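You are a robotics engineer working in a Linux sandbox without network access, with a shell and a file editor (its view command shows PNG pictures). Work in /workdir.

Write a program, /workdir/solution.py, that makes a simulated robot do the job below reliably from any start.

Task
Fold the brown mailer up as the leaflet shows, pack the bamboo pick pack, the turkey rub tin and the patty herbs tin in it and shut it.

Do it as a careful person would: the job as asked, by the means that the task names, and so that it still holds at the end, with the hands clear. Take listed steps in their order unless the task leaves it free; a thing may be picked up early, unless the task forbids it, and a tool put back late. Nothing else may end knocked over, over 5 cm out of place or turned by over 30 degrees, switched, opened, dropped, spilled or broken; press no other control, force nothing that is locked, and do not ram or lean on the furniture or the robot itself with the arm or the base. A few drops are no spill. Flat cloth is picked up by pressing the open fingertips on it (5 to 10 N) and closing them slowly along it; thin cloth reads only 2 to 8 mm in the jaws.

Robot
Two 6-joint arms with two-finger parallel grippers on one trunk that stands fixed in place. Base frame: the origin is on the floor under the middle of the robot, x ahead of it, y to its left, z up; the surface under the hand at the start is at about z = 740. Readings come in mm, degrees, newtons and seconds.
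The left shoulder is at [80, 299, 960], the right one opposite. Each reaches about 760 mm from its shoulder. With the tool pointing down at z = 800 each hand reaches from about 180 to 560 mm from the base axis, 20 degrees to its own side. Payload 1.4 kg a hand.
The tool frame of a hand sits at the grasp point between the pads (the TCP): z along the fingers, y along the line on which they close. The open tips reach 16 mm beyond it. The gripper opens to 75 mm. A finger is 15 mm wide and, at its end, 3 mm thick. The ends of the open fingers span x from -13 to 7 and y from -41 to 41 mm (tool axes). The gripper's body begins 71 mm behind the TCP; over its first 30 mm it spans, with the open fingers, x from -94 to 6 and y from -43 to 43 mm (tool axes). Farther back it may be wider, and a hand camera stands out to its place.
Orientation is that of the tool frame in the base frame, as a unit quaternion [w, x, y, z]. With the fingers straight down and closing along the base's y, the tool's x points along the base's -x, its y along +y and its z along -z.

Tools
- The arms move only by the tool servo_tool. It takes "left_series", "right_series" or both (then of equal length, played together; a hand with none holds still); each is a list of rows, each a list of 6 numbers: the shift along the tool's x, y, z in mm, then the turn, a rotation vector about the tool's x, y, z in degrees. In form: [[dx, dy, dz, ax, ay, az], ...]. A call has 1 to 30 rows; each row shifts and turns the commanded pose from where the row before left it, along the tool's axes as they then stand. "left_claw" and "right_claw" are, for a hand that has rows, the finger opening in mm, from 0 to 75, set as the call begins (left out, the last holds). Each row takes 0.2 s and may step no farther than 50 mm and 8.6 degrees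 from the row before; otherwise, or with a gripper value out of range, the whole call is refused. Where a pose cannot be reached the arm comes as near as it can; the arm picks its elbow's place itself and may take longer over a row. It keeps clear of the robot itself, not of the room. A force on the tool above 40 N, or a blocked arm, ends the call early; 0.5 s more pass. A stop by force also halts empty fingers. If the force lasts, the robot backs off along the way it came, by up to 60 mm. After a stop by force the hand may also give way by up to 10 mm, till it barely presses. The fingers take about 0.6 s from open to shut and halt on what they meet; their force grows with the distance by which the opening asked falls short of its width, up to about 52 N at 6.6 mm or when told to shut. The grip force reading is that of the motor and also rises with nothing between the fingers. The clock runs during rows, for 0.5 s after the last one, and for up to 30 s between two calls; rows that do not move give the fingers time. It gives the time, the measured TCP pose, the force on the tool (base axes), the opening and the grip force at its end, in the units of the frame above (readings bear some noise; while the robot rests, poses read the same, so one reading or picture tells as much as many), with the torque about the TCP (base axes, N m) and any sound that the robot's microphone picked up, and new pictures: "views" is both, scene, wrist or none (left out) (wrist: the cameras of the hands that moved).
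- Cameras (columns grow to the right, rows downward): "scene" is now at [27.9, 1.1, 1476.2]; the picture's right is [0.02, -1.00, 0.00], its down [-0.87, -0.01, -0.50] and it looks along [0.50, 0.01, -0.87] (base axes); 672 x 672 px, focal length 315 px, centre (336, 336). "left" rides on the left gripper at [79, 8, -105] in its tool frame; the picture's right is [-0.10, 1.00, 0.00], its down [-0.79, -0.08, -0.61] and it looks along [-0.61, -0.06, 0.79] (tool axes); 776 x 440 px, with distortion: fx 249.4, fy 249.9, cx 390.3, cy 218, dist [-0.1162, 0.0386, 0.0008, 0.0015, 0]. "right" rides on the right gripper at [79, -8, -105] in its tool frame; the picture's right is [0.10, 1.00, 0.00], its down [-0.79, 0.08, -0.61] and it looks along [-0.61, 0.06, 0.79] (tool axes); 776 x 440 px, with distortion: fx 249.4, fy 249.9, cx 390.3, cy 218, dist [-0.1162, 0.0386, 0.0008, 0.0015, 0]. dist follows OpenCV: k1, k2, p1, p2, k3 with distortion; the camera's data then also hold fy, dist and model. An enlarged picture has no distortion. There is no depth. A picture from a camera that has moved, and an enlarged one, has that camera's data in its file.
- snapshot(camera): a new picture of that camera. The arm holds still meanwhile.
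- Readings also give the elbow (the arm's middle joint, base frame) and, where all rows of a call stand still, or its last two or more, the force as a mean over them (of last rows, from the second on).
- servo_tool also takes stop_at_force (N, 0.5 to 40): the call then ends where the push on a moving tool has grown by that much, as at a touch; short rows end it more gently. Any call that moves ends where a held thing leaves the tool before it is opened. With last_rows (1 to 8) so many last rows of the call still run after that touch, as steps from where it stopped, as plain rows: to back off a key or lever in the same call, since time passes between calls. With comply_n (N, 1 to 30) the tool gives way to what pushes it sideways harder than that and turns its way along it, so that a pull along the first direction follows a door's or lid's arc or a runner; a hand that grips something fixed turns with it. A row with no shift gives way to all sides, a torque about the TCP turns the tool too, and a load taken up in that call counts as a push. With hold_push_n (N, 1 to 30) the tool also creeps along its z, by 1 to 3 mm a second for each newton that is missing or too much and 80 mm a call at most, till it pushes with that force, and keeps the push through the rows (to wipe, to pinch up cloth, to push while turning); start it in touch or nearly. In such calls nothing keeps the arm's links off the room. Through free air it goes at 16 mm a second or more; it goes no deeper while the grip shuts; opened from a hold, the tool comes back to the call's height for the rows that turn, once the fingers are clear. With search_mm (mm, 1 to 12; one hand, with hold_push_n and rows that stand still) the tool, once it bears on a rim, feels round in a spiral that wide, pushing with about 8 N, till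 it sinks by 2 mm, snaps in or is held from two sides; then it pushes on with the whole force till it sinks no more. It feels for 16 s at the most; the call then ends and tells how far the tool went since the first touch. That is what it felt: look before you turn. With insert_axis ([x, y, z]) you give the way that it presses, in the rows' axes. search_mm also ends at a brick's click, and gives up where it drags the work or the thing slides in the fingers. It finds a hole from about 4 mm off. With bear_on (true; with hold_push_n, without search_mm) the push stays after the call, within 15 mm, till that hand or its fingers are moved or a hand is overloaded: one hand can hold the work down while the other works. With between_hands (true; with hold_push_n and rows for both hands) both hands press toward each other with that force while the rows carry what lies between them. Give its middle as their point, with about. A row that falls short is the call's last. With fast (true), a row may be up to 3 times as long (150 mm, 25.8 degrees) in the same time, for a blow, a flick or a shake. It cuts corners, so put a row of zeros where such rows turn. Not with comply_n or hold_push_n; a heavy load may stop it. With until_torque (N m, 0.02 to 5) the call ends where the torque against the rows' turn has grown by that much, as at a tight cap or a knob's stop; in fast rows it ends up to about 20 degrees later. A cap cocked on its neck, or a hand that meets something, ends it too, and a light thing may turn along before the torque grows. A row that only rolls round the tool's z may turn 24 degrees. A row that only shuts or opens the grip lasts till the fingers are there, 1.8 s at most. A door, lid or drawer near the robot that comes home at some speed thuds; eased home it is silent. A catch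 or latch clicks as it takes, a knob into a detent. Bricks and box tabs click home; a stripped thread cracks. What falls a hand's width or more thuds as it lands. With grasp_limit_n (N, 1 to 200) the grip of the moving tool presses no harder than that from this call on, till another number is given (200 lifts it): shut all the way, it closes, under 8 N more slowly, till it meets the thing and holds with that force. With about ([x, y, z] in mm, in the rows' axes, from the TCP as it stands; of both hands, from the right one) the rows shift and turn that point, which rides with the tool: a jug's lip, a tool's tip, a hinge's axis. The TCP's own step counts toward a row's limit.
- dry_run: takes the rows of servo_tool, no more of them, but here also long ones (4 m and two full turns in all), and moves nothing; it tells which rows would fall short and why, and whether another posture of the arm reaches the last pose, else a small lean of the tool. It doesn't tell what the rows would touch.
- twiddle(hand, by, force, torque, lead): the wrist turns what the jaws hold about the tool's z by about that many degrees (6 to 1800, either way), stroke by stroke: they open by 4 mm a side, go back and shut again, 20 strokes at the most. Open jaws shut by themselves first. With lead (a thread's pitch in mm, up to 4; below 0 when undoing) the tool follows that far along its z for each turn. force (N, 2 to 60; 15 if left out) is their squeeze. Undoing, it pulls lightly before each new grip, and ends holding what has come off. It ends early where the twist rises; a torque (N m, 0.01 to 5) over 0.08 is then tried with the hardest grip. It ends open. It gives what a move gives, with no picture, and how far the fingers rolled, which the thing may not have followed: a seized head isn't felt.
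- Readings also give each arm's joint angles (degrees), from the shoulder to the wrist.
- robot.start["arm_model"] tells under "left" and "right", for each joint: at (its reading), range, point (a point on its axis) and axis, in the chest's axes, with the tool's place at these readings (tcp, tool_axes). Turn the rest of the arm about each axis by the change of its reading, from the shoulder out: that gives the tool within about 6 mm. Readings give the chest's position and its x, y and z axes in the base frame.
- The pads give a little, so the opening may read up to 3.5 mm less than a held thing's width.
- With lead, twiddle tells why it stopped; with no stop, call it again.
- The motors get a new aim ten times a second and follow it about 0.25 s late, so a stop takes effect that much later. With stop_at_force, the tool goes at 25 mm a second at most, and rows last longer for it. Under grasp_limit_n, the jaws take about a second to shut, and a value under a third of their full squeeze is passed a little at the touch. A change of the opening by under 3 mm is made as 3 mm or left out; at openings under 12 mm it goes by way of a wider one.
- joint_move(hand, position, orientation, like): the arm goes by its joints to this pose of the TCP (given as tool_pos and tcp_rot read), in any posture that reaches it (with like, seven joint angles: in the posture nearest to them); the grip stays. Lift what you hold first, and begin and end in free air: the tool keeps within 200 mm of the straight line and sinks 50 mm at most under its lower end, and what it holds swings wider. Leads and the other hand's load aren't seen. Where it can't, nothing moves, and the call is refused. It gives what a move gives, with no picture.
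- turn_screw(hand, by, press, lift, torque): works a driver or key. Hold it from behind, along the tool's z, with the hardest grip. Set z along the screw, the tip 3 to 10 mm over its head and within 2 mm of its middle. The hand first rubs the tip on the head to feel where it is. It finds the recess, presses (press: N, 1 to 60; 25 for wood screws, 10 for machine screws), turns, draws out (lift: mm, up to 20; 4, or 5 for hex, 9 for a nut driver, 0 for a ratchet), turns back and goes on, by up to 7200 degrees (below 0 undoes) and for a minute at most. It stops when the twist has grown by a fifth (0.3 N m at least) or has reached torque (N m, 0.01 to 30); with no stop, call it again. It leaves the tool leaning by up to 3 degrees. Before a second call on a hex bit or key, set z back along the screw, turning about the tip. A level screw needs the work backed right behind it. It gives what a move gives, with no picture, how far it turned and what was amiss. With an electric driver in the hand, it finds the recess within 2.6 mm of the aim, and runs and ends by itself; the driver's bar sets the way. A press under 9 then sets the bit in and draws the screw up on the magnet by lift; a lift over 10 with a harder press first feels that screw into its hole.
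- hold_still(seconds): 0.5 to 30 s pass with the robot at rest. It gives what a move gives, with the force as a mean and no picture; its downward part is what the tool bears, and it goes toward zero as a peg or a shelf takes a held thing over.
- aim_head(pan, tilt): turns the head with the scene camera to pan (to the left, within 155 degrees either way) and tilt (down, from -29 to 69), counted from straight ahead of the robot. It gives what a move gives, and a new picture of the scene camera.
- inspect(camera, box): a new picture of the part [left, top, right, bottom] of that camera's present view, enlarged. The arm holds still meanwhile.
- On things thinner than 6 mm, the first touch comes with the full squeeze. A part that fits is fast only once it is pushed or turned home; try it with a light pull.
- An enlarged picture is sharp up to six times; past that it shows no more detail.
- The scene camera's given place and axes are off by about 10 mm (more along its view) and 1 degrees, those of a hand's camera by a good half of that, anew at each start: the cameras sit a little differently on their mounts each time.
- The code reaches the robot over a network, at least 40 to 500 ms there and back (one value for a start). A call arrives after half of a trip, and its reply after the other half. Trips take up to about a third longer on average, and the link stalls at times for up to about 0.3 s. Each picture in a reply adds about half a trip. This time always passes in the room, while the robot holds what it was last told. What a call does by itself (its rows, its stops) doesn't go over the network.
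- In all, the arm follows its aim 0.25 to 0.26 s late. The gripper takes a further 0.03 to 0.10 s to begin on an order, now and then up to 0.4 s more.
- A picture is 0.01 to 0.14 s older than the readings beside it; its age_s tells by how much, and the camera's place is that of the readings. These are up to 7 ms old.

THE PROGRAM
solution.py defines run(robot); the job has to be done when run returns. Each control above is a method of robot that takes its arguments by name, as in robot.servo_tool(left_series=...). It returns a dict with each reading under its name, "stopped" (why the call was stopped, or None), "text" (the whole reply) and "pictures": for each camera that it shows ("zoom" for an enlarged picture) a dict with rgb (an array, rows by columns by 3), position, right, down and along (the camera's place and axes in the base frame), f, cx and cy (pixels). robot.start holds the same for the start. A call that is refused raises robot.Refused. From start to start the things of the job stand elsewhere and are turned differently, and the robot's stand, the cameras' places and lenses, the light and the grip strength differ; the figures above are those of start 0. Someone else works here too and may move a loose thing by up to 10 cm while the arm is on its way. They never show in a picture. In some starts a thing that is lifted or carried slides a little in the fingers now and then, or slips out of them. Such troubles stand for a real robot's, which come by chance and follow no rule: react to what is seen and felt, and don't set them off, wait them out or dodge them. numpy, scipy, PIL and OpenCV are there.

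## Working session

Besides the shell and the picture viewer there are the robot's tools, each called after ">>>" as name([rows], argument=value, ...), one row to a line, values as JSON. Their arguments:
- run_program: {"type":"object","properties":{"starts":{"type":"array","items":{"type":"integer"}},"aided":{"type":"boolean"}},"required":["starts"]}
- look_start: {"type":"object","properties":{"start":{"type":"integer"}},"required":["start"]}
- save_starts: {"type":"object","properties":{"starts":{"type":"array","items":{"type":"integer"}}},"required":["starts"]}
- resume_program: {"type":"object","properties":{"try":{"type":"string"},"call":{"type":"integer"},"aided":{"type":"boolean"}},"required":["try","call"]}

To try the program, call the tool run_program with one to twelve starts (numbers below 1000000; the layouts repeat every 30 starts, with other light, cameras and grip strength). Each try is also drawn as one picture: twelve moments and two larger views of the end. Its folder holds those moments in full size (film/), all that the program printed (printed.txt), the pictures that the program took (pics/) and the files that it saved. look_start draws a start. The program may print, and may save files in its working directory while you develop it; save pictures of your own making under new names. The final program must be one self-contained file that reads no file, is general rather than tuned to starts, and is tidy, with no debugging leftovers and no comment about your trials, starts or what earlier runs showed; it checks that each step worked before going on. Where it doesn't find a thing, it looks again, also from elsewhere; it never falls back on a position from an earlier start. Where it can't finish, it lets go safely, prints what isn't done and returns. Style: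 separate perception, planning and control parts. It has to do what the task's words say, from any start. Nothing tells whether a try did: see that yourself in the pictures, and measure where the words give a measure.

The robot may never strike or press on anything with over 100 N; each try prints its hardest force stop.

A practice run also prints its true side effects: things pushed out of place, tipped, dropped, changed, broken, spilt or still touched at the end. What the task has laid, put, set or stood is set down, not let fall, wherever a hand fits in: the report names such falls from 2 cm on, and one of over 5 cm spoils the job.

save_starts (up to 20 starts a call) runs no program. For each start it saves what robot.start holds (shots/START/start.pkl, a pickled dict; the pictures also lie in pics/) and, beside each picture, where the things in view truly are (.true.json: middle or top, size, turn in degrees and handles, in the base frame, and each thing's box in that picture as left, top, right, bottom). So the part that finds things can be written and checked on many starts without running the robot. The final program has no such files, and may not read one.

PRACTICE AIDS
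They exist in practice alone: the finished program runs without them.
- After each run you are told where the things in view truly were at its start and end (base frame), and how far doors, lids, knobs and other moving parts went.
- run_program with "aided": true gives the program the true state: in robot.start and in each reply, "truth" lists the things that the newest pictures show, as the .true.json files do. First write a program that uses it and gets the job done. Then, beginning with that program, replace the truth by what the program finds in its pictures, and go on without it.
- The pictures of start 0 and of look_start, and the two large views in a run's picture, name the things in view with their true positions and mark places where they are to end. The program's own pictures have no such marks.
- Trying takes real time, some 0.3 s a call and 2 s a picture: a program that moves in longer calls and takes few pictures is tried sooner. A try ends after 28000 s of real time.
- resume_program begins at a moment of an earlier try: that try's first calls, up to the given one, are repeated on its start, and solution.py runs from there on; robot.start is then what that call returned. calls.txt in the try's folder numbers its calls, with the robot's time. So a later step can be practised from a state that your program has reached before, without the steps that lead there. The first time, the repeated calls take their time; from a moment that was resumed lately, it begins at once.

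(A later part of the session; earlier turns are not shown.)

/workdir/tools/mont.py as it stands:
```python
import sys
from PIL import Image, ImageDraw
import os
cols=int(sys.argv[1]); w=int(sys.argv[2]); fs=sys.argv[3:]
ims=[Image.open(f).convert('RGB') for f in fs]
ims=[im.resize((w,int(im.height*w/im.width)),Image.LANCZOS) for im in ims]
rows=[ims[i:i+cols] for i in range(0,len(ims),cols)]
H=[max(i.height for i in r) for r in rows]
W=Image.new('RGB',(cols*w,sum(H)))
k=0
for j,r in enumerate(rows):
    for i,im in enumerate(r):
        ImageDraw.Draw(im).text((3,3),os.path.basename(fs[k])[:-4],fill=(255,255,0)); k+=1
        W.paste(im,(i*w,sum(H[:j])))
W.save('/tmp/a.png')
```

View /tmp/a.png

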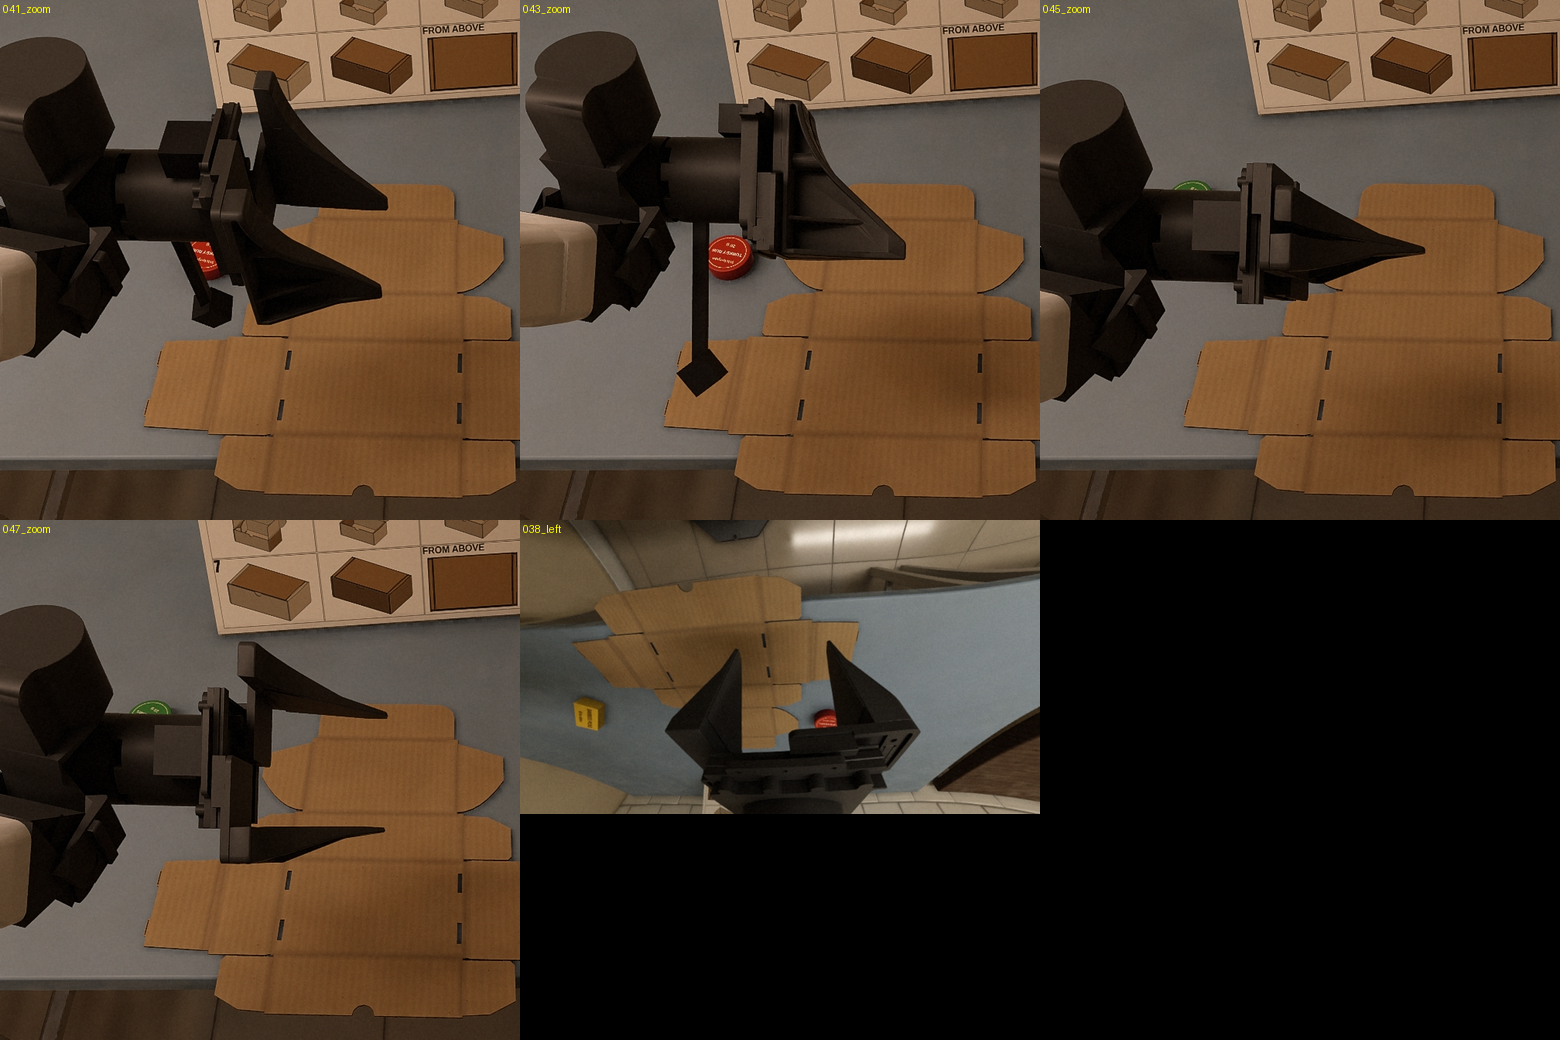

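```bash
cd /workdir; mkdir -p dev; cat > dev/lib0.py <<'E'
import numpy as np, json, time, os, pickle
from scipy.spatial.transform import Rotation as Rot
np.set_printoptions(precision=1,suppress=True,linewidth=200)
LOG=open('log.txt','a')
def log(*a): print(*a,file=LOG,flush=True)
def pose(r,h):
    q=r[h+'_tcp_rot']; T=np.eye(4); T[:3,:3]=Rot.from_quat([q[1],q[2],q[3],q[0]]).as_matrix(); T[:3,3]=r[h+'_tool_pos']; return T
def rows(A,B,v=30,w=8,n=None):
    rv=Rot.from_matrix(A[:3,:3].T@B[:3,:3]).as_rotvec()
    n=n or int(max(1,np.ceil(np.linalg.norm(B[:3,3]-A[:3,3])/v),np.ceil(np.degrees(np.linalg.norm(rv))/w)))
    out=[];R=A[:3,:3]
    for i in range(n):
        out.append([float(x) for x in np.r_[R.T@(B[:3,3]-A[:3,3])/n,np.degrees(rv)/n]]); R=R@Rot.from_rotvec(rv/n).as_matrix()
    return out
def mk(p,R): T=np.eye(4);T[:3,:3]=R;T[:3,3]=p;return T
Rz=lambda a:Rot.from_euler('z',a,degrees=True).as_matrix()
Ry=lambda a:Rot.from_euler('y',a,degrees=True).as_matrix()
Rx=lambda a:Rot.from_euler('x',a,degrees=True).as_matrix()
D=np.diag([-1.,1,-1])
def tip(p,R): return mk(np.array(p,float)-R@[0,0,16.],R)
class Bot:
    def __init__(s,robot):
        s.robot=robot; s.r=robot.start; s.C={h:pose(s.r,h) for h in ('left','right')}; s.t0=time.time()
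    def go(s,h,*Bs,v=30,w=8,quiet=False,**k):
        rs=[];A=s.C[h]
        for B in Bs: rs+=rows(A,B,v,w);A=B
        if 'claw' in k: k[h+'_claw']=k.pop('claw')
        while rs:
            kk=dict(k)
            if len(rs)>30: kk.pop('views',None)
            s.r=r=s.robot.servo_tool(**{h+'_series':rs[:30]},**kk); rs=rs[30:]
        s.C[h]=B; M=pose(r,h)
        if not quiet: log(h[0],B[:3,3]+16*B[:3,2],'err',M[:3,3]-B[:3,3],np.degrees(Rot.from_matrix(M[:3,:3]@B[:3,:3].T).as_rotvec()),'F',r[h+'_ft_force'],r['time'],r['stopped'] or '', f'{time.time()-s.t0:.0f}')
        if r['stopped']: s.C[h]=M
        return r
    def truth(s,r=None):
        r=r or s.r
        o=''
        for t in r.get('truth',[]):
            n=t['name']
            if n=='brown mailer': o+=f"box {t['centre']} {t['yaw']} tilt {t['tilt']} "
            elif 'now' in t and abs(t['now'])>0.5: o+=f"{''.join(w[0] for w in n.split()[2:])}={t['now']:.0f} "
        log('   T',o)
    def look(s,box=(230,230,450,450)):
        r=s.robot.inspect(camera='scene',box=list(box)); s.truth(r); return r
E
cat > solution.py <<'E'
import sys; sys.path.insert(0,'/workdir/dev')
from lib0 import *
def run(robot):
    b=Bot(robot)
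    RR=Rz(60)@Ry(-30)@D
    b.go('right',tip([445,40,800],RR),claw=0)
    for z in (770,760,755,750,745,740,735,730): b.go('right',tip([445,40,z],RR))
    RL=Rz(-20)@Ry(-25)@D
    b.go('left',tip([290,130,800],RL),claw=0)
    b.go('left',tip([290,130,725],RL))
    box=(200,250,420,470)
    b.look(box)
    def arc(a,r=45): return tip([383-r*np.cos(np.radians(a))-8*np.sin(np.radians(a)),130,741+r*np.sin(np.radians(a))-8*np.cos(np.radians(a))],RL)
    b.go('left',tip([335,130,728],RL),v=10)
    b.look(box)
    for top in (45,90,120,150):
        b.go('left',*[arc(a) for a in range(0,top+1,15)],v=15); b.look(box)
        b.go('left',*[arc(a) for a in range(top,-1,-15)],v=15); b.look(box)
    robot.hold_still(seconds=20); b.look(box)
E
```

```text
(no output)
```

>>> run_program(starts=[14], aided=true)

```text
start 14: the program ran to its end; ended at 55 s after 32 calls; force stops 0; side effects: kit is still touched; picture: runs/005_start14/film.png
truly, at the start (base frame, mm): brown mailer middle [439.0, 76.0, 741.0], turned -91.0 degrees; bamboo pick pack middle [556.0, -266.0, 749.0], turned -41.0 degrees; brown mailer inside top [443.0, 76.0, 743.0], turned -91.0 degrees; turkey rub tin middle [604.0, 272.0, 750.0], turned 77.0 degrees; patty herbs tin middle [692.0, 356.0, 750.0], turned 65.0 degrees; brown mailer right front ear middle [350.0, -42.0, 741.0], turned to -0.0 degrees (shut 90.0, open 0.0); brown mailer left inner wall middle [444.0, 275.0, 741.0], turned to 0.0 degrees (shut 90.0, open 0.0); brown mailer left front ear middle [356.0, 198.0, 741.0], turned to -0.0 degrees (shut 90.0, open 0.0); brown mailer left wall top middle [443.0, 241.0, 741.0], turned to 0.0 degrees (shut 90.0, open 0.0); brown mailer right inner wall middle [434.0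, -123.0, 741.0], turned to 0.0 degrees (shut 90.0, open 0.0); brown mailer right wall top middle [435.0, -89.0, 741.0], turned to 0.0 degrees (shut 90.0, open 0.0); brown mailer left outer wall middle [443.0, 206.0, 741.0], turned to -0.0 degrees (shut 90.0, open 0.0); brown mailer right outer wall middle [436.0, -54.0, 741.0], turned to -0.0 degrees (shut 90.0, open 0.0); brown mailer front wall middle [352.0, 78.0, 741.0], turned to -0.0 degrees (shut 90.0, open 0.0); brown mailer left back ear middle [529.0, 194.0, 741.0], turned to 0.0 degrees (shut 90.0, open 0.0); brown mailer right back ear middle [523.0, -46.0, 741.0], turned to 0.0 degrees (shut 90.0, open 0.0)
truly, at the end (base frame, mm): brown mailer middle [443.0, 80.0, 741.0], turned -91.0 degrees; bamboo pick pack middle [556.0, -266.0, 749.0], turned -41.0 degrees; brown mailer inside top [447.0, 79.0, 743.0], turned -91.0 degrees; turkey rub tin middle [604.0, 272.0, 750.0], turned 77.0 degrees; patty herbs tin middle [692.0, 356.0, 750.0], turned 65.0 degrees; brown mailer right outer wall middle [440.0, -50.0, 742.0], turned to 0.0 degrees (shut 90.0, open 0.0); brown mailer front wall middle [355.0, 82.0, 742.0], turned to 0.0 degrees (shut 90.0, open 0.0); brown mailer left front ear middle [360.0, 202.0, 742.0], turned to 0.0 degrees (shut 90.0, open 0.0); brown mailer back wall middle [531.0, 77.0, 741.0], turned to 0.0 degrees (shut 90.0, open 0.0); brown mailer right back ear middle [527.0, -43.0, 742.0], turned to 0.0 degrees (shut 90.0, open 0.0); brown mailer right wall top middle [439.0, -85.0, 742.0], turned to -0.0 degrees (shut 90.0, open 0.0); brown mailer right front ear middle [354.0, -38.0, 742.0], turned to 0.0 degrees (shut 90.0, open 0.0); brown mailer right inner wall middle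 [438.0, -120.0, 742.0], turned to -0.0 degrees (shut 90.0, open 0.0); brown mailer left outer wall middle [446.0, 209.0, 742.0], turned to 0.0 degrees (shut 90.0, open 0.0); brown mailer left wall top middle [447.0, 244.0, 742.0], turned to -0.0 degrees (shut 90.0, open 0.0); brown mailer right lid wing middle [615.0, -35.0, 742.0], turned to 0.0 degrees (shut 90.0, open 0.0)
truly, parts that move: brown mailer right front ear turns from 90 (shut) to 0 (open) degrees: -0 at the start, -0 to -0 on the way, 0 at the end; brown mailer left inner wall turns from 90 (shut) to 0 (open) degrees: 0 at the start, 0 to 0 on the way, 0 at the end; brown mailer left front ear turns from 90 (shut) to 0 (open) degrees: -0 at the start, -0 to -0 on the way, 0 at the end; brown mailer left wall top turns from 90 (shut) to 0 (open) degrees: 0 at the start, 0 to 0 on the way, -0 at the end; brown mailer right inner wall turns from 90 (shut) to 0 (open) degrees: 0 at the start, 0 to 0 on the way, -0 at the end; brown mailer right wall top turns from 90 (shut) to 0 (open) degrees: 0 at the start, 0 to 0 on the way, -0 at the end; brown mailer left outer wall turns from 90 (shut) to 0 (open) degrees: -0 at the start, -0 to -0 on the way, 0 at the end; brown mailer right outer wall turns from 90 (shut) to 0 (open) degrees: -0 at the start, -0 to -0 on the way, 0 at the end
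```

```bash
cd /workdir; d=$(ls -d runs/* | tail -1); cat $d/log.txt; python3 tools/mont.py 4 380 $d/pics/*zoom.png
```

```text
r [445.  40. 800.] err [-0.2 -2.4  0.1] [-0.3 -0.3 -0.4] F [0.1, -0.8, 0.7] 2.4  2
r [445.  40. 770.] err [ 2.7 -1.1  3.3] [-0.1 -0.5 -0.5] F [0.1, 0.8, 0.7] 3.3  2
r [445.  40. 760.] err [1.1 0.8 3.6] [ 0.1 -0.3 -0.3] F [0.4, -0.8, 0.3] 4.1  3
r [445.  40. 755.] err [2.1 0.5 3.4] [ 0.1 -0.3 -0.3] F [0.1, 0.4, 2.0] 5.0  4
r [445.  40. 750.] err [2.6 0.5 8.1] [ 0.  -0.5 -0.3] F [-1.0, -0.8, 0.9] 5.8  6
r [445.  40. 745.] err [ 2.4  0.7 12.8] [ 0.2 -0.5 -0.4] F [-1.6, -1.2, 2.7] 6.7  8
r [445.  40. 740.] err [ 3.3  1.6 17.4] [ 0.3 -0.7 -0.4] F [-2.2, -1.3, 4.3] 7.5  10
r [445.  40. 735.] err [ 4.6  2.7 22.1] [ 0.6 -1.  -0.4] F [-1.9, -2.7, 5.2] 8.4  12
r [445.  40. 730.] err [ 5.9  3.8 26.8] [ 0.9 -1.2 -0.4] F [-3.2, -2.8, 7.9] 9.2  13
l [290. 130. 800.] err [ 1.2 -1.9  3.4] [-0.2 -0.1  0. ] F [0.6, 0.7, 1.3] 11.5  17
l [290. 130. 725.] err [-0.  -1.5 61.8] [-0.   0.3  0. ] F [-0.7, -0.2, 0.1] 12.3  19
   T box [443.0, 79.0, 741.0] -91.0 tilt 0 
l [335. 130. 728.] err [ 0.3 -0.7 60.6] [ 0.  -0.2  0.1] F [-0.7, -0.1, 0.9] 14.2  22
   T box [443.0, 79.0, 741.0] -91.0 tilt 0 
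l [345.5 130.  767.2] err [-1.1  0.5 57.6] [0.3 0.3 0.1] F [0.2, -0.3, 0.4] 15.9  26
   T box [443.0, 79.0, 741.0] -91.0 tilt 0 
l [338. 130. 733.] err [ 1.4  0.6 61. ] [-0.1 -0.1  0. ] F [1.2, -0.2, 0.5] 17.6  30
   T box [443.0, 79.0, 741.0] -91.0 tilt 0 
l [375. 130. 786.] err [-0.5  0.6 59. ] [ 0.1 -0.1  0.1] F [-1.1, 1.2, -0.3] 19.9  34
   T box [443.0, 79.0, 741.0] -91.0 tilt 0 
l [338. 130. 733.] err [ 1.1  0.7 62.2] [-0.2  0.1  0.1] F [-1.5, 0.4, 0.9] 22.1  39
   T box [443.0, 79.0, 741.0] -91.0 tilt 0 
l [398.6 130.  784. ] err [ 0.2  0.4 60.3] [ 0.  -0.2  0.1] F [-2.6, -0.2, -1.0] 24.8  44
   T box [443.0, 79.0, 741.0] -91.0 tilt 0 
l [338. 130. 733.] err [ 0.4  0.1 61.3] [-0.2  0.1  0. ] F [-0.3, 0.3, 0.3] 27.5  49
   T box [443.0, 79.0, 741.0] -91.0 tilt 0 
l [418.  130.  770.4] err [-2.   0.3 59.5] [0.3 0.2 0.1] F [-1.7, 0.2, 0.9] 30.6  56
   T box [443.0, 79.0, 741.0] -91.0 tilt 0 
l [338. 130. 733.] err [ 0.7  0.3 63. ] [-0.2 -0.1  0.1] F [0.0, 0.5, 0.6] 33.6  62
   T box [443.0, 79.0, 741.0] -91.0 tilt 0 
   T box [443.0, 80.0, 741.0] -91.0 tilt 0 
```

View /tmp/a.png

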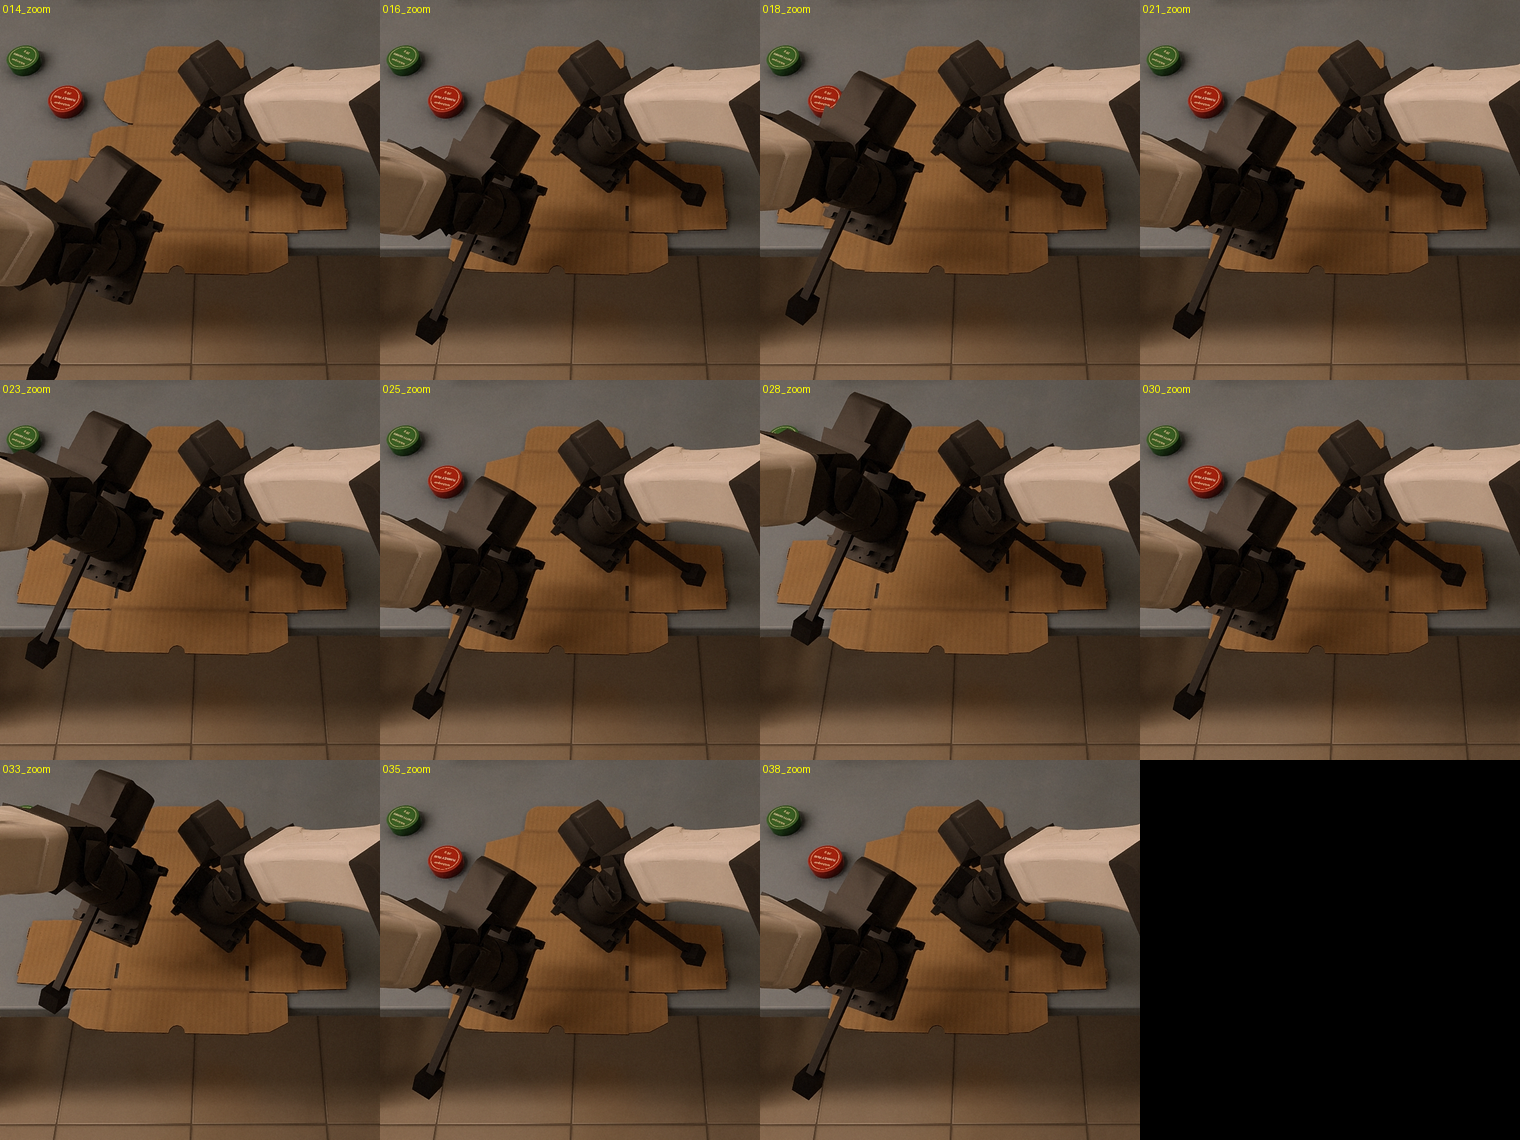

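```bash
cd /workdir
cat > dev/kin.py <<'E'
import numpy as np
from scipy.spatial.transform import Rotation as Rot
def rotv(v):
    a=np.linalg.norm(v)
    if a<1e-12: return np.eye(3)
    k=v/a; K=np.array([[0,-k[2],k[1]],[k[2],0,-k[0]],[-k[1],k[0],0]])
    return np.eye(3)+np.sin(a)*K+(1-np.cos(a))*K@K
class Kin:
    def __init__(s,m,chest=(0,0,960.)):
        k=[0,1,3,4,5,6]
        s.q0=np.array(m['at'])[k]; s.lim=np.array(m['range'])[k]; s.p=np.array(m['point'])[k]+chest; s.a=np.array(m['axis'])[k]
        s.a/=np.linalg.norm(s.a,axis=1)[:,None]
        s.T0=np.eye(4); s.T0[:3,:3]=Rot.from_matrix(np.array(m['tool_axes']).T).as_matrix(); s.T0[:3,3]=np.array(m['tcp'])+chest
    def fk(s,q,full=False):
        R=np.eye(3);t=np.zeros(3);P=[];A=[]
        for i in range(6):
            P.append(R@s.p[i]+t);A.append(R@s.a[i])
            r=rotv(s.a[i]*np.radians(q[i]-s.q0[i])); t=t+R@(s.p[i]-r@s.p[i]); R=R@r
        T=np.eye(4);T[:3,:3]=R@s.T0[:3,:3];T[:3,3]=R@s.T0[:3,3]+t
        return (T,np.array(P),np.array(A)) if full else T
    def jac(s,q):
        T,P,A=s.fk(q,True); return T,np.vstack([np.cross(A,T[:3,3]-P).T,A.T])
    def ik(s,G,q):
        q=np.array(q,float)
        for it in range(60):
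            T,J=s.jac(q); e=np.r_[G[:3,3]-T[:3,3],200*Rot.from_matrix(G[:3,:3]@T[:3,:3].T).as_rotvec()]
            if np.linalg.norm(e)<0.05: break
            J[3:]*=200
            d=np.degrees(np.linalg.solve(J.T@J+25*np.eye(6),J.T@e)); q+=d*min(1,20/np.abs(d).max())
        return q,np.linalg.norm(e)
E
cat > solution.py <<'E'
import sys; sys.path.insert(0,'/workdir/dev')
from lib0 import *
def run(robot):
    b=Bot(robot)
    def dry(h,B):
        r=robot.dry_run(**{h+'_series':rows(b.C[h],B,n=6)}); log(h,B[:3,3],r['text'][-230:])
    RL=Rz(-20)@Ry(-25)@D
    b.go('right',tip([350,-300,900],D),claw=0)
    r=b.go('left',tip([290,130,800],RL),claw=0); log(r['left_joint angles'])
    dry('left',tip([290,130,725],RL))
    for x in (200,240,280,320,360):
        for t in (0,-25,-45):
            log(x,t); dry('left',tip([x,200,725],Ry(t)@D))
    r=b.go('left',tip([290,130,725],RL)); log(r['text'][:300], [k for k in r])
E
```

```text
(no output)
```

>>> run_program(starts=[14])

```text
start 14: the program ran to its end; ended at 7 s after 19 calls; force stops 0; side effects: none; picture: runs/006_start14/film.png
truly, at the start (base frame, mm): brown mailer middle [439.0, 76.0, 741.0], turned -91.0 degrees; bamboo pick pack middle [556.0, -266.0, 749.0], turned -41.0 degrees; brown mailer inside top [443.0, 76.0, 743.0], turned -91.0 degrees; turkey rub tin middle [604.0, 272.0, 750.0], turned 77.0 degrees; patty herbs tin middle [692.0, 356.0, 750.0], turned 65.0 degrees; brown mailer right front ear middle [350.0, -42.0, 741.0], turned to -0.0 degrees (shut 90.0, open 0.0); brown mailer left inner wall middle [444.0, 275.0, 741.0], turned to 0.0 degrees (shut 90.0, open 0.0); brown mailer left front ear middle [356.0, 198.0, 741.0], turned to -0.0 degrees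 (shut 90.0, open 0.0); brown mailer left wall top middle [443.0, 241.0, 741.0], turned to 0.0 degrees (shut 90.0, open 0.0); brown mailer right inner wall middle [434.0, -123.0, 741.0], turned to 0.0 degrees (shut 90.0, open 0.0); brown mailer right wall top middle [435.0, -89.0, 741.0], turned to 0.0 degrees (shut 90.0, open 0.0); brown mailer left outer wall middle [443.0, 206.0, 741.0], turned to -0.0 degrees (shut 90.0, open 0.0); brown mailer right outer wall middle [436.0, -54.0, 741.0], turned to -0.0 degrees (shut 90.0, open 0.0); brown mailer front wall middle [352.0, 78.0, 741.0], turned to -0.0 degrees (shut 90.0, open 0.0); brown mailer left back ear middle [529.0, 194.0, 741.0], turned to 0.0 degrees (shut 90.0, open 0.0); brown mailer right back ear middle [523.0, -46.0, 741.0], turned to 0.0 degrees (shut 90.0, open 0.0)
truly, at the end (base frame, mm): brown mailer middle [439.0, 76.0, 741.0], turned -91.0 degrees; bamboo pick pack middle [556.0, -266.0, 749.0], turned -41.0 degrees; brown mailer inside top [443.0, 76.0, 743.0], turned -91.0 degrees; turkey rub tin middle [604.0, 272.0, 750.0], turned 77.0 degrees; patty herbs tin middle [692.0, 356.0, 750.0], turned 65.0 degrees; brown mailer left front ear middle [356.0, 198.0, 741.0], turned to -0.0 degrees (shut 90.0, open 0.0); brown mailer front wall middle [352.0, 78.0, 741.0], turned to -0.0 degrees (shut 90.0, open 0.0); brown mailer left outer wall middle [443.0, 206.0, 741.0], turned to -0.0 degrees (shut 90.0, open 0.0); brown mailer left wall top middle [443.0, 241.0, 741.0], turned to 0.0 degrees (shut 90.0, open 0.0); brown mailer right front ear middle [350.0, -42.0, 741.0], turned to -0.0 degrees (shut 90.0, open 0.0); brown mailer left inner wall middle [444.0, 275.0, 741.0], turned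 to 0.0 degrees (shut 90.0, open 0.0); brown mailer right outer wall middle [436.0, -54.0, 741.0], turned to -0.0 degrees (shut 90.0, open 0.0); brown mailer left back ear middle [529.0, 194.0, 741.0], turned to 0.0 degrees (shut 90.0, open 0.0); brown mailer back wall middle [527.0, 74.0, 741.0], turned to -0.0 degrees (shut 90.0, open 0.0); brown mailer right inner wall middle [434.0, -123.0, 741.0], turned to 0.0 degrees (shut 90.0, open 0.0); brown mailer right wall top middle [435.0, -89.0, 741.0], turned to 0.0 degrees (shut 90.0, open 0.0)
truly, parts that move: brown mailer right front ear turns from 90 (shut) to 0 (open) degrees: -0 at the start, -0 to -0 on the way, -0 at the end; brown mailer left inner wall turns from 90 (shut) to 0 (open) degrees: 0 at the start, 0 to 0 on the way, 0 at the end; brown mailer left front ear turns from 90 (shut) to 0 (open) degrees: -0 at the start, -0 to -0 on the way, -0 at the end; brown mailer left wall top turns from 90 (shut) to 0 (open) degrees: 0 at the start, 0 to 0 on the way, 0 at the end; brown mailer right inner wall turns from 90 (shut) to 0 (open) degrees: 0 at the start, 0 to 0 on the way, 0 at the end; brown mailer right wall top turns from 90 (shut) to 0 (open) degrees: 0 at the start, 0 to 0 on the way, 0 at the end; brown mailer left outer wall turns from 90 (shut) to 0 (open) degrees: -0 at the start, -0 to -0 on the way, -0 at the end; brown mailer right outer wall turns from 90 (shut) to 0 (open) degrees: -0 at the start, -0 to -0 on the way, -0 at the end
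```

```bash
cd /workdir; d=$(ls -d runs/* | tail -1); cat $d/log.txt
```

```text
r [ 350. -300.  900.] err [-0.8 -1.6  0.3] [-0.2 -0.2 -0.1] F [-2.0, 0.1, -0.6] 2.0  2
l [290. 130. 800.] err [0.6 0.9 1.8] [-0.3 -0.1 -0.1] F [1.1, 0.0, 0.7] 4.3  3
[38.5, 2.9, 0.0, 143.4, 9.5, 97.5, 16.8]
left [283.6 132.3 739.5] rt: row 2, 3, 4, 5, 6 (row 2: the arm would meet the robot's body; short by 11.0 mm and 0.0 degrees; no clear posture reaches the last pose from here; it does with the tool turned by [-5.0, 13.0, -4.0] degrees about the base axes)
200 0
left [200. 200. 741.] fall short: row 4, 5, 6 (row 4: the arm would meet the robot's body; short by 10.0 mm and 3.0 degrees; no clear posture reaches the last pose from here; it does with the tool turned by [0.0, 15.0, 0.0] degrees about the base axes)
200 -25
left [193.2 200.  739.5] left hand would fall short: row 2, 3, 4, 5, 6 (row 2: the arm would meet the robot's body; short by 21.0 mm and 3.0 degrees; no clear posture reaches the last pose from here)
200 -45
left [188.7 200.  736.3] left hand would fall short: row 1, 2, 3, 4, 5, 6 (row 1: the arm would meet the robot's body; short by 9.0 mm and 2.0 degrees; no clear posture reaches the last pose from here)
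240 0
left [240. 200. 741.] all short: row 4, 5, 6 (row 4: the arm would meet the robot's body; short by 9.0 mm and 3.0 degrees; no clear posture reaches the last pose from here; it does with the tool turned by [-11.0, 11.0, 0.0] degrees about the base axes)
240 -25
left [233.2 200.  739.5] left hand would fall short: row 2, 3, 4, 5, 6 (row 2: the arm would meet the robot's body; short by 17.0 mm and 3.0 degrees; no clear posture reaches the last pose from here)
240 -45
left [228.7 200.  736.3] left hand would fall short: row 1, 2, 3, 4, 5, 6 (row 1: the arm would meet the robot's body; short by 7.0 mm and 2.0 degrees; no clear posture reaches the last pose from here)
280 0
left [280. 200. 741.] every row is in reach
280 -25
left [273.2 200.  739.5] t: row 2, 3, 4, 5, 6 (row 2: the arm would meet the robot's body; short by 16.0 mm and 3.0 degrees; no clear posture reaches the last pose from here; it does with the tool turned by [-19.0, 21.0, -9.0] degrees about the base axes)
280 -45
left [268.7 200.  736.3] t: row 1, 2, 3, 4, 5, 6 (row 1: the arm would meet the robot's body; short by 6.0 mm and 2.0 degrees; no clear posture reaches the last pose from here; it does with the tool turned by [21.0, 0.0, 21.0] degrees about the base axes)
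320 0
left [320. 200. 741.] every row is in reach
320 -25
left [313.2 200.  739.5] left hand would fall short: row 2, 3, 4, 5, 6 (row 2: the arm would meet the robot's body; short by 11.0 mm and 2.0 degrees; another posture of the arm reaches the last pose)
320 -45
left [308.7 200.  736.3] left hand would fall short: row 1, 2, 3, 4, 5, 6 (row 1: the arm would meet the robot's body; short by 5.0 mm and 1.0 degrees; another posture of the arm reaches the last pose)
360 0
left [360. 200. 741.] every row is in reach
360 -25
left [353.2 200.  739.5] every row is in reach
360 -45
left [348.7 200.  736.3] left hand would fall short: row 1, 2, 3, 4, 5, 6 (row 1: the arm would meet the robot's body; short by 4.0 mm and 1.0 degrees; another posture of the arm reaches the last pose)
l [290. 130. 725.] err [-0.2  0.7 61.3] [-0.1  0.  -0.2] F [0.2, -0.3, 0.2] 7.4  7
time: 7.4
left_tool_pos: [283.4, 133.0, 800.8]
left_tcp_rot: [0.213, 0.171, 0.961, -0.039]
left_ft_force: [0.2, -0.3, 0.2]
left_torque: [0.03, 0.02, 0.02]
left_grip_width: 0.0
left_finger_force: 42.2
left_joint angles: [38.6, 6.1, 0.0, 144.8, 5.2, 97.5, 16.9]
left_elbow: [97.0, 269.9, 1223.0]
left h ['stopped', 'text', 'time', 'left_tool_pos', 'left_tcp_rot', 'left_ft_force', 'left_torque', 'left_grip_width', 'left_finger_force', 'left_joint angles', 'left_elbow', 'left hand out of reach, approached as far as the arm can', 'right_tool_pos', 'right_tcp_rot', 'right_ft_force', 'right_torque', 'right_grip_width', 'right_finger_force', 'right_joint angles', 'right_elbow', "left joints allow a turn about the tool's z of", 'chest position', 'chest axes', 'head pan, tilt', 'pictures']
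```

```bash
cd /workdir
cat > solution.py <<'E'
import sys; sys.path.insert(0,'/workdir/dev')
from lib0 import *
def run(robot):
    b=Bot(robot); data=[robot.start]
    rng=np.random.default_rng(0)
    for h,s in (('left',1),('right',-1)):
        o='right' if h=='left' else 'left'
        b.go(o,tip([300,-s*380,930],D),quiet=True)
        for i in range(16):
            yaw=-s*rng.uniform(0,130); R=Rz(-s*rng.uniform(10,70))@Ry(-rng.uniform(10,45))@Rz(yaw+s*40)@D
            p=np.array([rng.uniform(390,520),76+s*rng.uniform(-60,150),rng.uniform(790,850)])
            B=tip(p,R)
            if 'every row' not in robot.dry_run(**{h+'_series':rows(b.C[h],B,v=60,w=20)})['text']: continue
            r=b.go(h,B,claw=[0,75,40][i%3],views='wrist',quiet=True); data.append(r)
            if i in (3,9):
                for d in ([10,0,0],[0,0,0],[0,10,0],[0,0,0],[0,0,10],[0,0,0]): data.append(b.go(h,tip(p+d,R),views='wrist',quiet=True))
        b.go(h,tip([330,s*200,930],D),quiet=True)
    pickle.dump(data,open('data.pkl','wb'))
    b.go('left',tip([300,300,930],D),quiet=True)
    RR=Rz(60)@Ry(-30)@D
    b.go('right',tip([445,20,800],RR),claw=0)
    b.go('right',tip([445,20,725],RR),v=15)
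    RL=Ry(-15)@Rz(-90)@D
    b.go('left',tip([290,130,800],RL),claw=0)
    b.go('left',tip([290,130,725],RL))
    box=(200,250,420,470)
    b.go('left',tip([335,130,728],RL),v=10)
    b.look(box)
    def arc(a,r=45): return tip([383-r*np.cos(np.radians(a))-8*np.sin(np.radians(a)),130,745+r*np.sin(np.radians(a))-8*np.cos(np.radians(a))],RL)
    for top in (45,90,120,150):
        b.go('left',*[arc(a) for a in range(0,top+1,15)],v=15); b.look(box)
        b.go('left',*[arc(a) for a in range(top,-1,-15)],v=15); b.look(box)
    robot.hold_still(seconds=10); b.look(box)
E
```

```text
(no output)
```

>>> run_program(starts=[14], aided=true)

```text
start 14: the program ran to its end; ended at 133 s after 108 calls; force stops 0; side effects: kit is still touched; picture: runs/007_start14/film.png
truly, at the start (base frame, mm): brown mailer middle [439.0, 76.0, 741.0], turned -91.0 degrees; bamboo pick pack middle [556.0, -266.0, 749.0], turned -41.0 degrees; brown mailer inside top [443.0, 76.0, 743.0], turned -91.0 degrees; turkey rub tin middle [604.0, 272.0, 750.0], turned 77.0 degrees; patty herbs tin middle [692.0, 356.0, 750.0], turned 65.0 degrees; brown mailer right front ear middle [350.0, -42.0, 741.0], turned to -0.0 degrees (shut 90.0, open 0.0); brown mailer left inner wall middle [444.0, 275.0, 741.0], turned to 0.0 degrees (shut 90.0, open 0.0); brown mailer left front ear middle [356.0, 198.0, 741.0], turned to -0.0 degrees (shut 90.0, open 0.0); brown mailer left wall top middle [443.0, 241.0, 741.0], turned to 0.0 degrees (shut 90.0, open 0.0); brown mailer right inner wall middle [434.0, -123.0, 741.0], turned to 0.0 degrees (shut 90.0, open 0.0); brown mailer right wall top middle [435.0, -89.0, 741.0], turned to 0.0 degrees (shut 90.0, open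 0.0); brown mailer left outer wall middle [443.0, 206.0, 741.0], turned to -0.0 degrees (shut 90.0, open 0.0); brown mailer right outer wall middle [436.0, -54.0, 741.0], turned to -0.0 degrees (shut 90.0, open 0.0); brown mailer front wall middle [352.0, 78.0, 741.0], turned to -0.0 degrees (shut 90.0, open 0.0); brown mailer left back ear middle [529.0, 194.0, 741.0], turned to 0.0 degrees (shut 90.0, open 0.0); brown mailer right back ear middle [523.0, -46.0, 741.0], turned to 0.0 degrees (shut 90.0, open 0.0)
truly, at the end (base frame, mm): brown mailer middle [451.0, 83.0, 741.0], turned -93.0 degrees; bamboo pick pack middle [556.0, -266.0, 749.0], turned -41.0 degrees; brown mailer inside top [455.0, 83.0, 743.0], turned -93.0 degrees; turkey rub tin middle [604.0, 272.0, 750.0], turned 77.0 degrees; patty herbs tin middle [692.0, 356.0, 750.0], turned 65.0 degrees; brown mailer right outer wall middle [444.0, -47.0, 742.0], turned to 0.1 degrees (shut 90.0, open 0.0); brown mailer front wall middle [363.0, 88.0, 741.0], turned to -0.0 degrees (shut 90.0, open 0.0); brown mailer left front ear middle [371.0, 208.0, 742.0], turned to 0.1 degrees (shut 90.0, open 0.0); brown mailer right back ear middle [531.0, -41.0, 742.0], turned to 0.1 degrees (shut 90.0, open 0.0); brown mailer right wall top middle [443.0, -81.0, 742.0], turned to -0.0 degrees (shut 90.0, open 0.0); brown mailer right front ear middle [358.0, -32.0, 742.0], turned to 0.0 degrees (shut 90.0, open 0.0); brown mailer back wall middle [539.0, 79.0, 741.0], turned to 0.0 degrees (shut 90.0, open 0.0); brown mailer right inner wall middle [441.0, -116.0, 742.0], turned to -0.0 degrees (shut 90.0, open 0.0); brown mailer left outer wall middle [458.0, 213.0, 742.0], turned to 0.0 degrees (shut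 90.0, open 0.0); brown mailer right lid wing middle [620.0, -36.0, 742.0], turned to 0.1 degrees (shut 90.0, open 0.0); brown mailer left wall top middle [459.0, 248.0, 742.0], turned to -0.0 degrees (shut 90.0, open 0.0)
truly, parts that move: brown mailer right front ear turns from 90 (shut) to 0 (open) degrees: -0 at the start, -0 to -0 on the way, 0 at the end; brown mailer left inner wall turns from 90 (shut) to 0 (open) degrees: 0 at the start, 0 to 0 on the way, -0 at the end; brown mailer left front ear turns from 90 (shut) to 0 (open) degrees: -0 at the start, -0 to 0.1 on the way, 0.1 at the end; brown mailer left wall top turns from 90 (shut) to 0 (open) degrees: 0 at the start, 0 to 0 on the way, -0 at the end; brown mailer right inner wall turns from 90 (shut) to 0 (open) degrees: 0 at the start, 0 to 0 on the way, -0 at the end; brown mailer right wall top turns from 90 (shut) to 0 (open) degrees: 0 at the start, 0 to 0 on the way, -0 at the end; brown mailer left outer wall turns from 90 (shut) to 0 (open) degrees: -0 at the start, -0 to -0 on the way, 0 at the end; brown mailer right outer wall turns from 90 (shut) to 0 (open) degrees: -0 at the start, -0 to 0.1 on the way, 0.1 at the end
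```

```bash
cd /workdir; d=$(ls -d runs/* | tail -1); cat $d/log.txt; python3 tools/mont.py 5 300 $d/pics/*zoom.png
```

```text
r [445.  20. 800.] err [ 0.1 -3.8  0.3] [-0.4 -0.1 -0.5] F [-1.7, -0.9, 0.3] 95.2  116
r [445.  20. 725.] err [ 8.5  3.1 31.1] [ 1.  -1.8 -0.7] F [-2.5, -2.7, 11.0] 96.9  119
l [290. 130. 800.] err [-0.6  0.8  0.5] [-0.4  0.4  0.6] F [-0.3, 1.0, 0.0] 99.9  124
l [290. 130. 725.] err [ 0.6 -0.1  1.2] [-0.4 -0.  -0.1] F [-0.1, -0.5, 0.3] 101.2  126
l [335. 130. 728.] err [-7.3  3.9 -0.7] [ 0.7  1.2 -0.2] F [-2.0, 1.1, 1.3] 102.9  129
   T box [448.0, 82.0, 741.0] -92.0 tilt 0 
l [345.5 130.  771.2] err [-2.8  0.4 -1.8] [ 0.1  0.3 -0.2] F [-0.4, 0.4, -0.4] 104.5  134
   T box [451.0, 83.0, 741.0] -93.0 tilt 0 fw=1 
l [338. 130. 737.] err [ 0.4 -1.  10.2] [-0.1 -0.2 -0.1] F [-2.4, 0.8, 7.2] 106.2  137
   T box [451.0, 83.0, 742.0] -93.0 tilt 0 fw=-1 
l [375. 130. 790.] err [-0.9 -0.9  2.8] [-0.2 -0.4 -0.1] F [-2.2, -0.2, -0.2] 108.5  142
   T box [451.0, 83.0, 741.0] -93.0 tilt 0 
l [338. 130. 737.] err [-0.1 -1.  10.1] [-0.1  0.  -0.2] F [-2.8, 0.9, 7.7] 110.8  146
   T box [451.0, 83.0, 742.0] -93.0 tilt 0 fw=-1 
l [398.6 130.  788. ] err [-1.   0.9  2.5] [ 0.  -0.1 -0.2] F [-1.4, 1.2, 0.7] 113.5  151
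   T box [451.0, 83.0, 741.0] -93.0 tilt 0 
l [338. 130. 737.] err [ 0.1 -1.3 10.4] [-0.3  0.  -0.2] F [-1.6, -0.2, 6.7] 116.2  156
   T box [451.0, 83.0, 742.0] -93.0 tilt 0 fw=-1 
l [418.  130.  774.4] err [-13.7  -0.5  10.7] [-0.1 -0.2 -0.1] F [-0.4, 0.1, 0.0] 119.2  162
   T box [451.0, 83.0, 741.0] -93.0 tilt 0 
l [338. 130. 737.] err [-10.8  -0.5  10.7] [-0.4  0.1 -0.1] F [-0.1, 0.4, 1.4] 122.3  168
   T box [451.0, 83.0, 741.0] -93.0 tilt 0 
   T box [451.0, 83.0, 741.0] -93.0 tilt 0 
```

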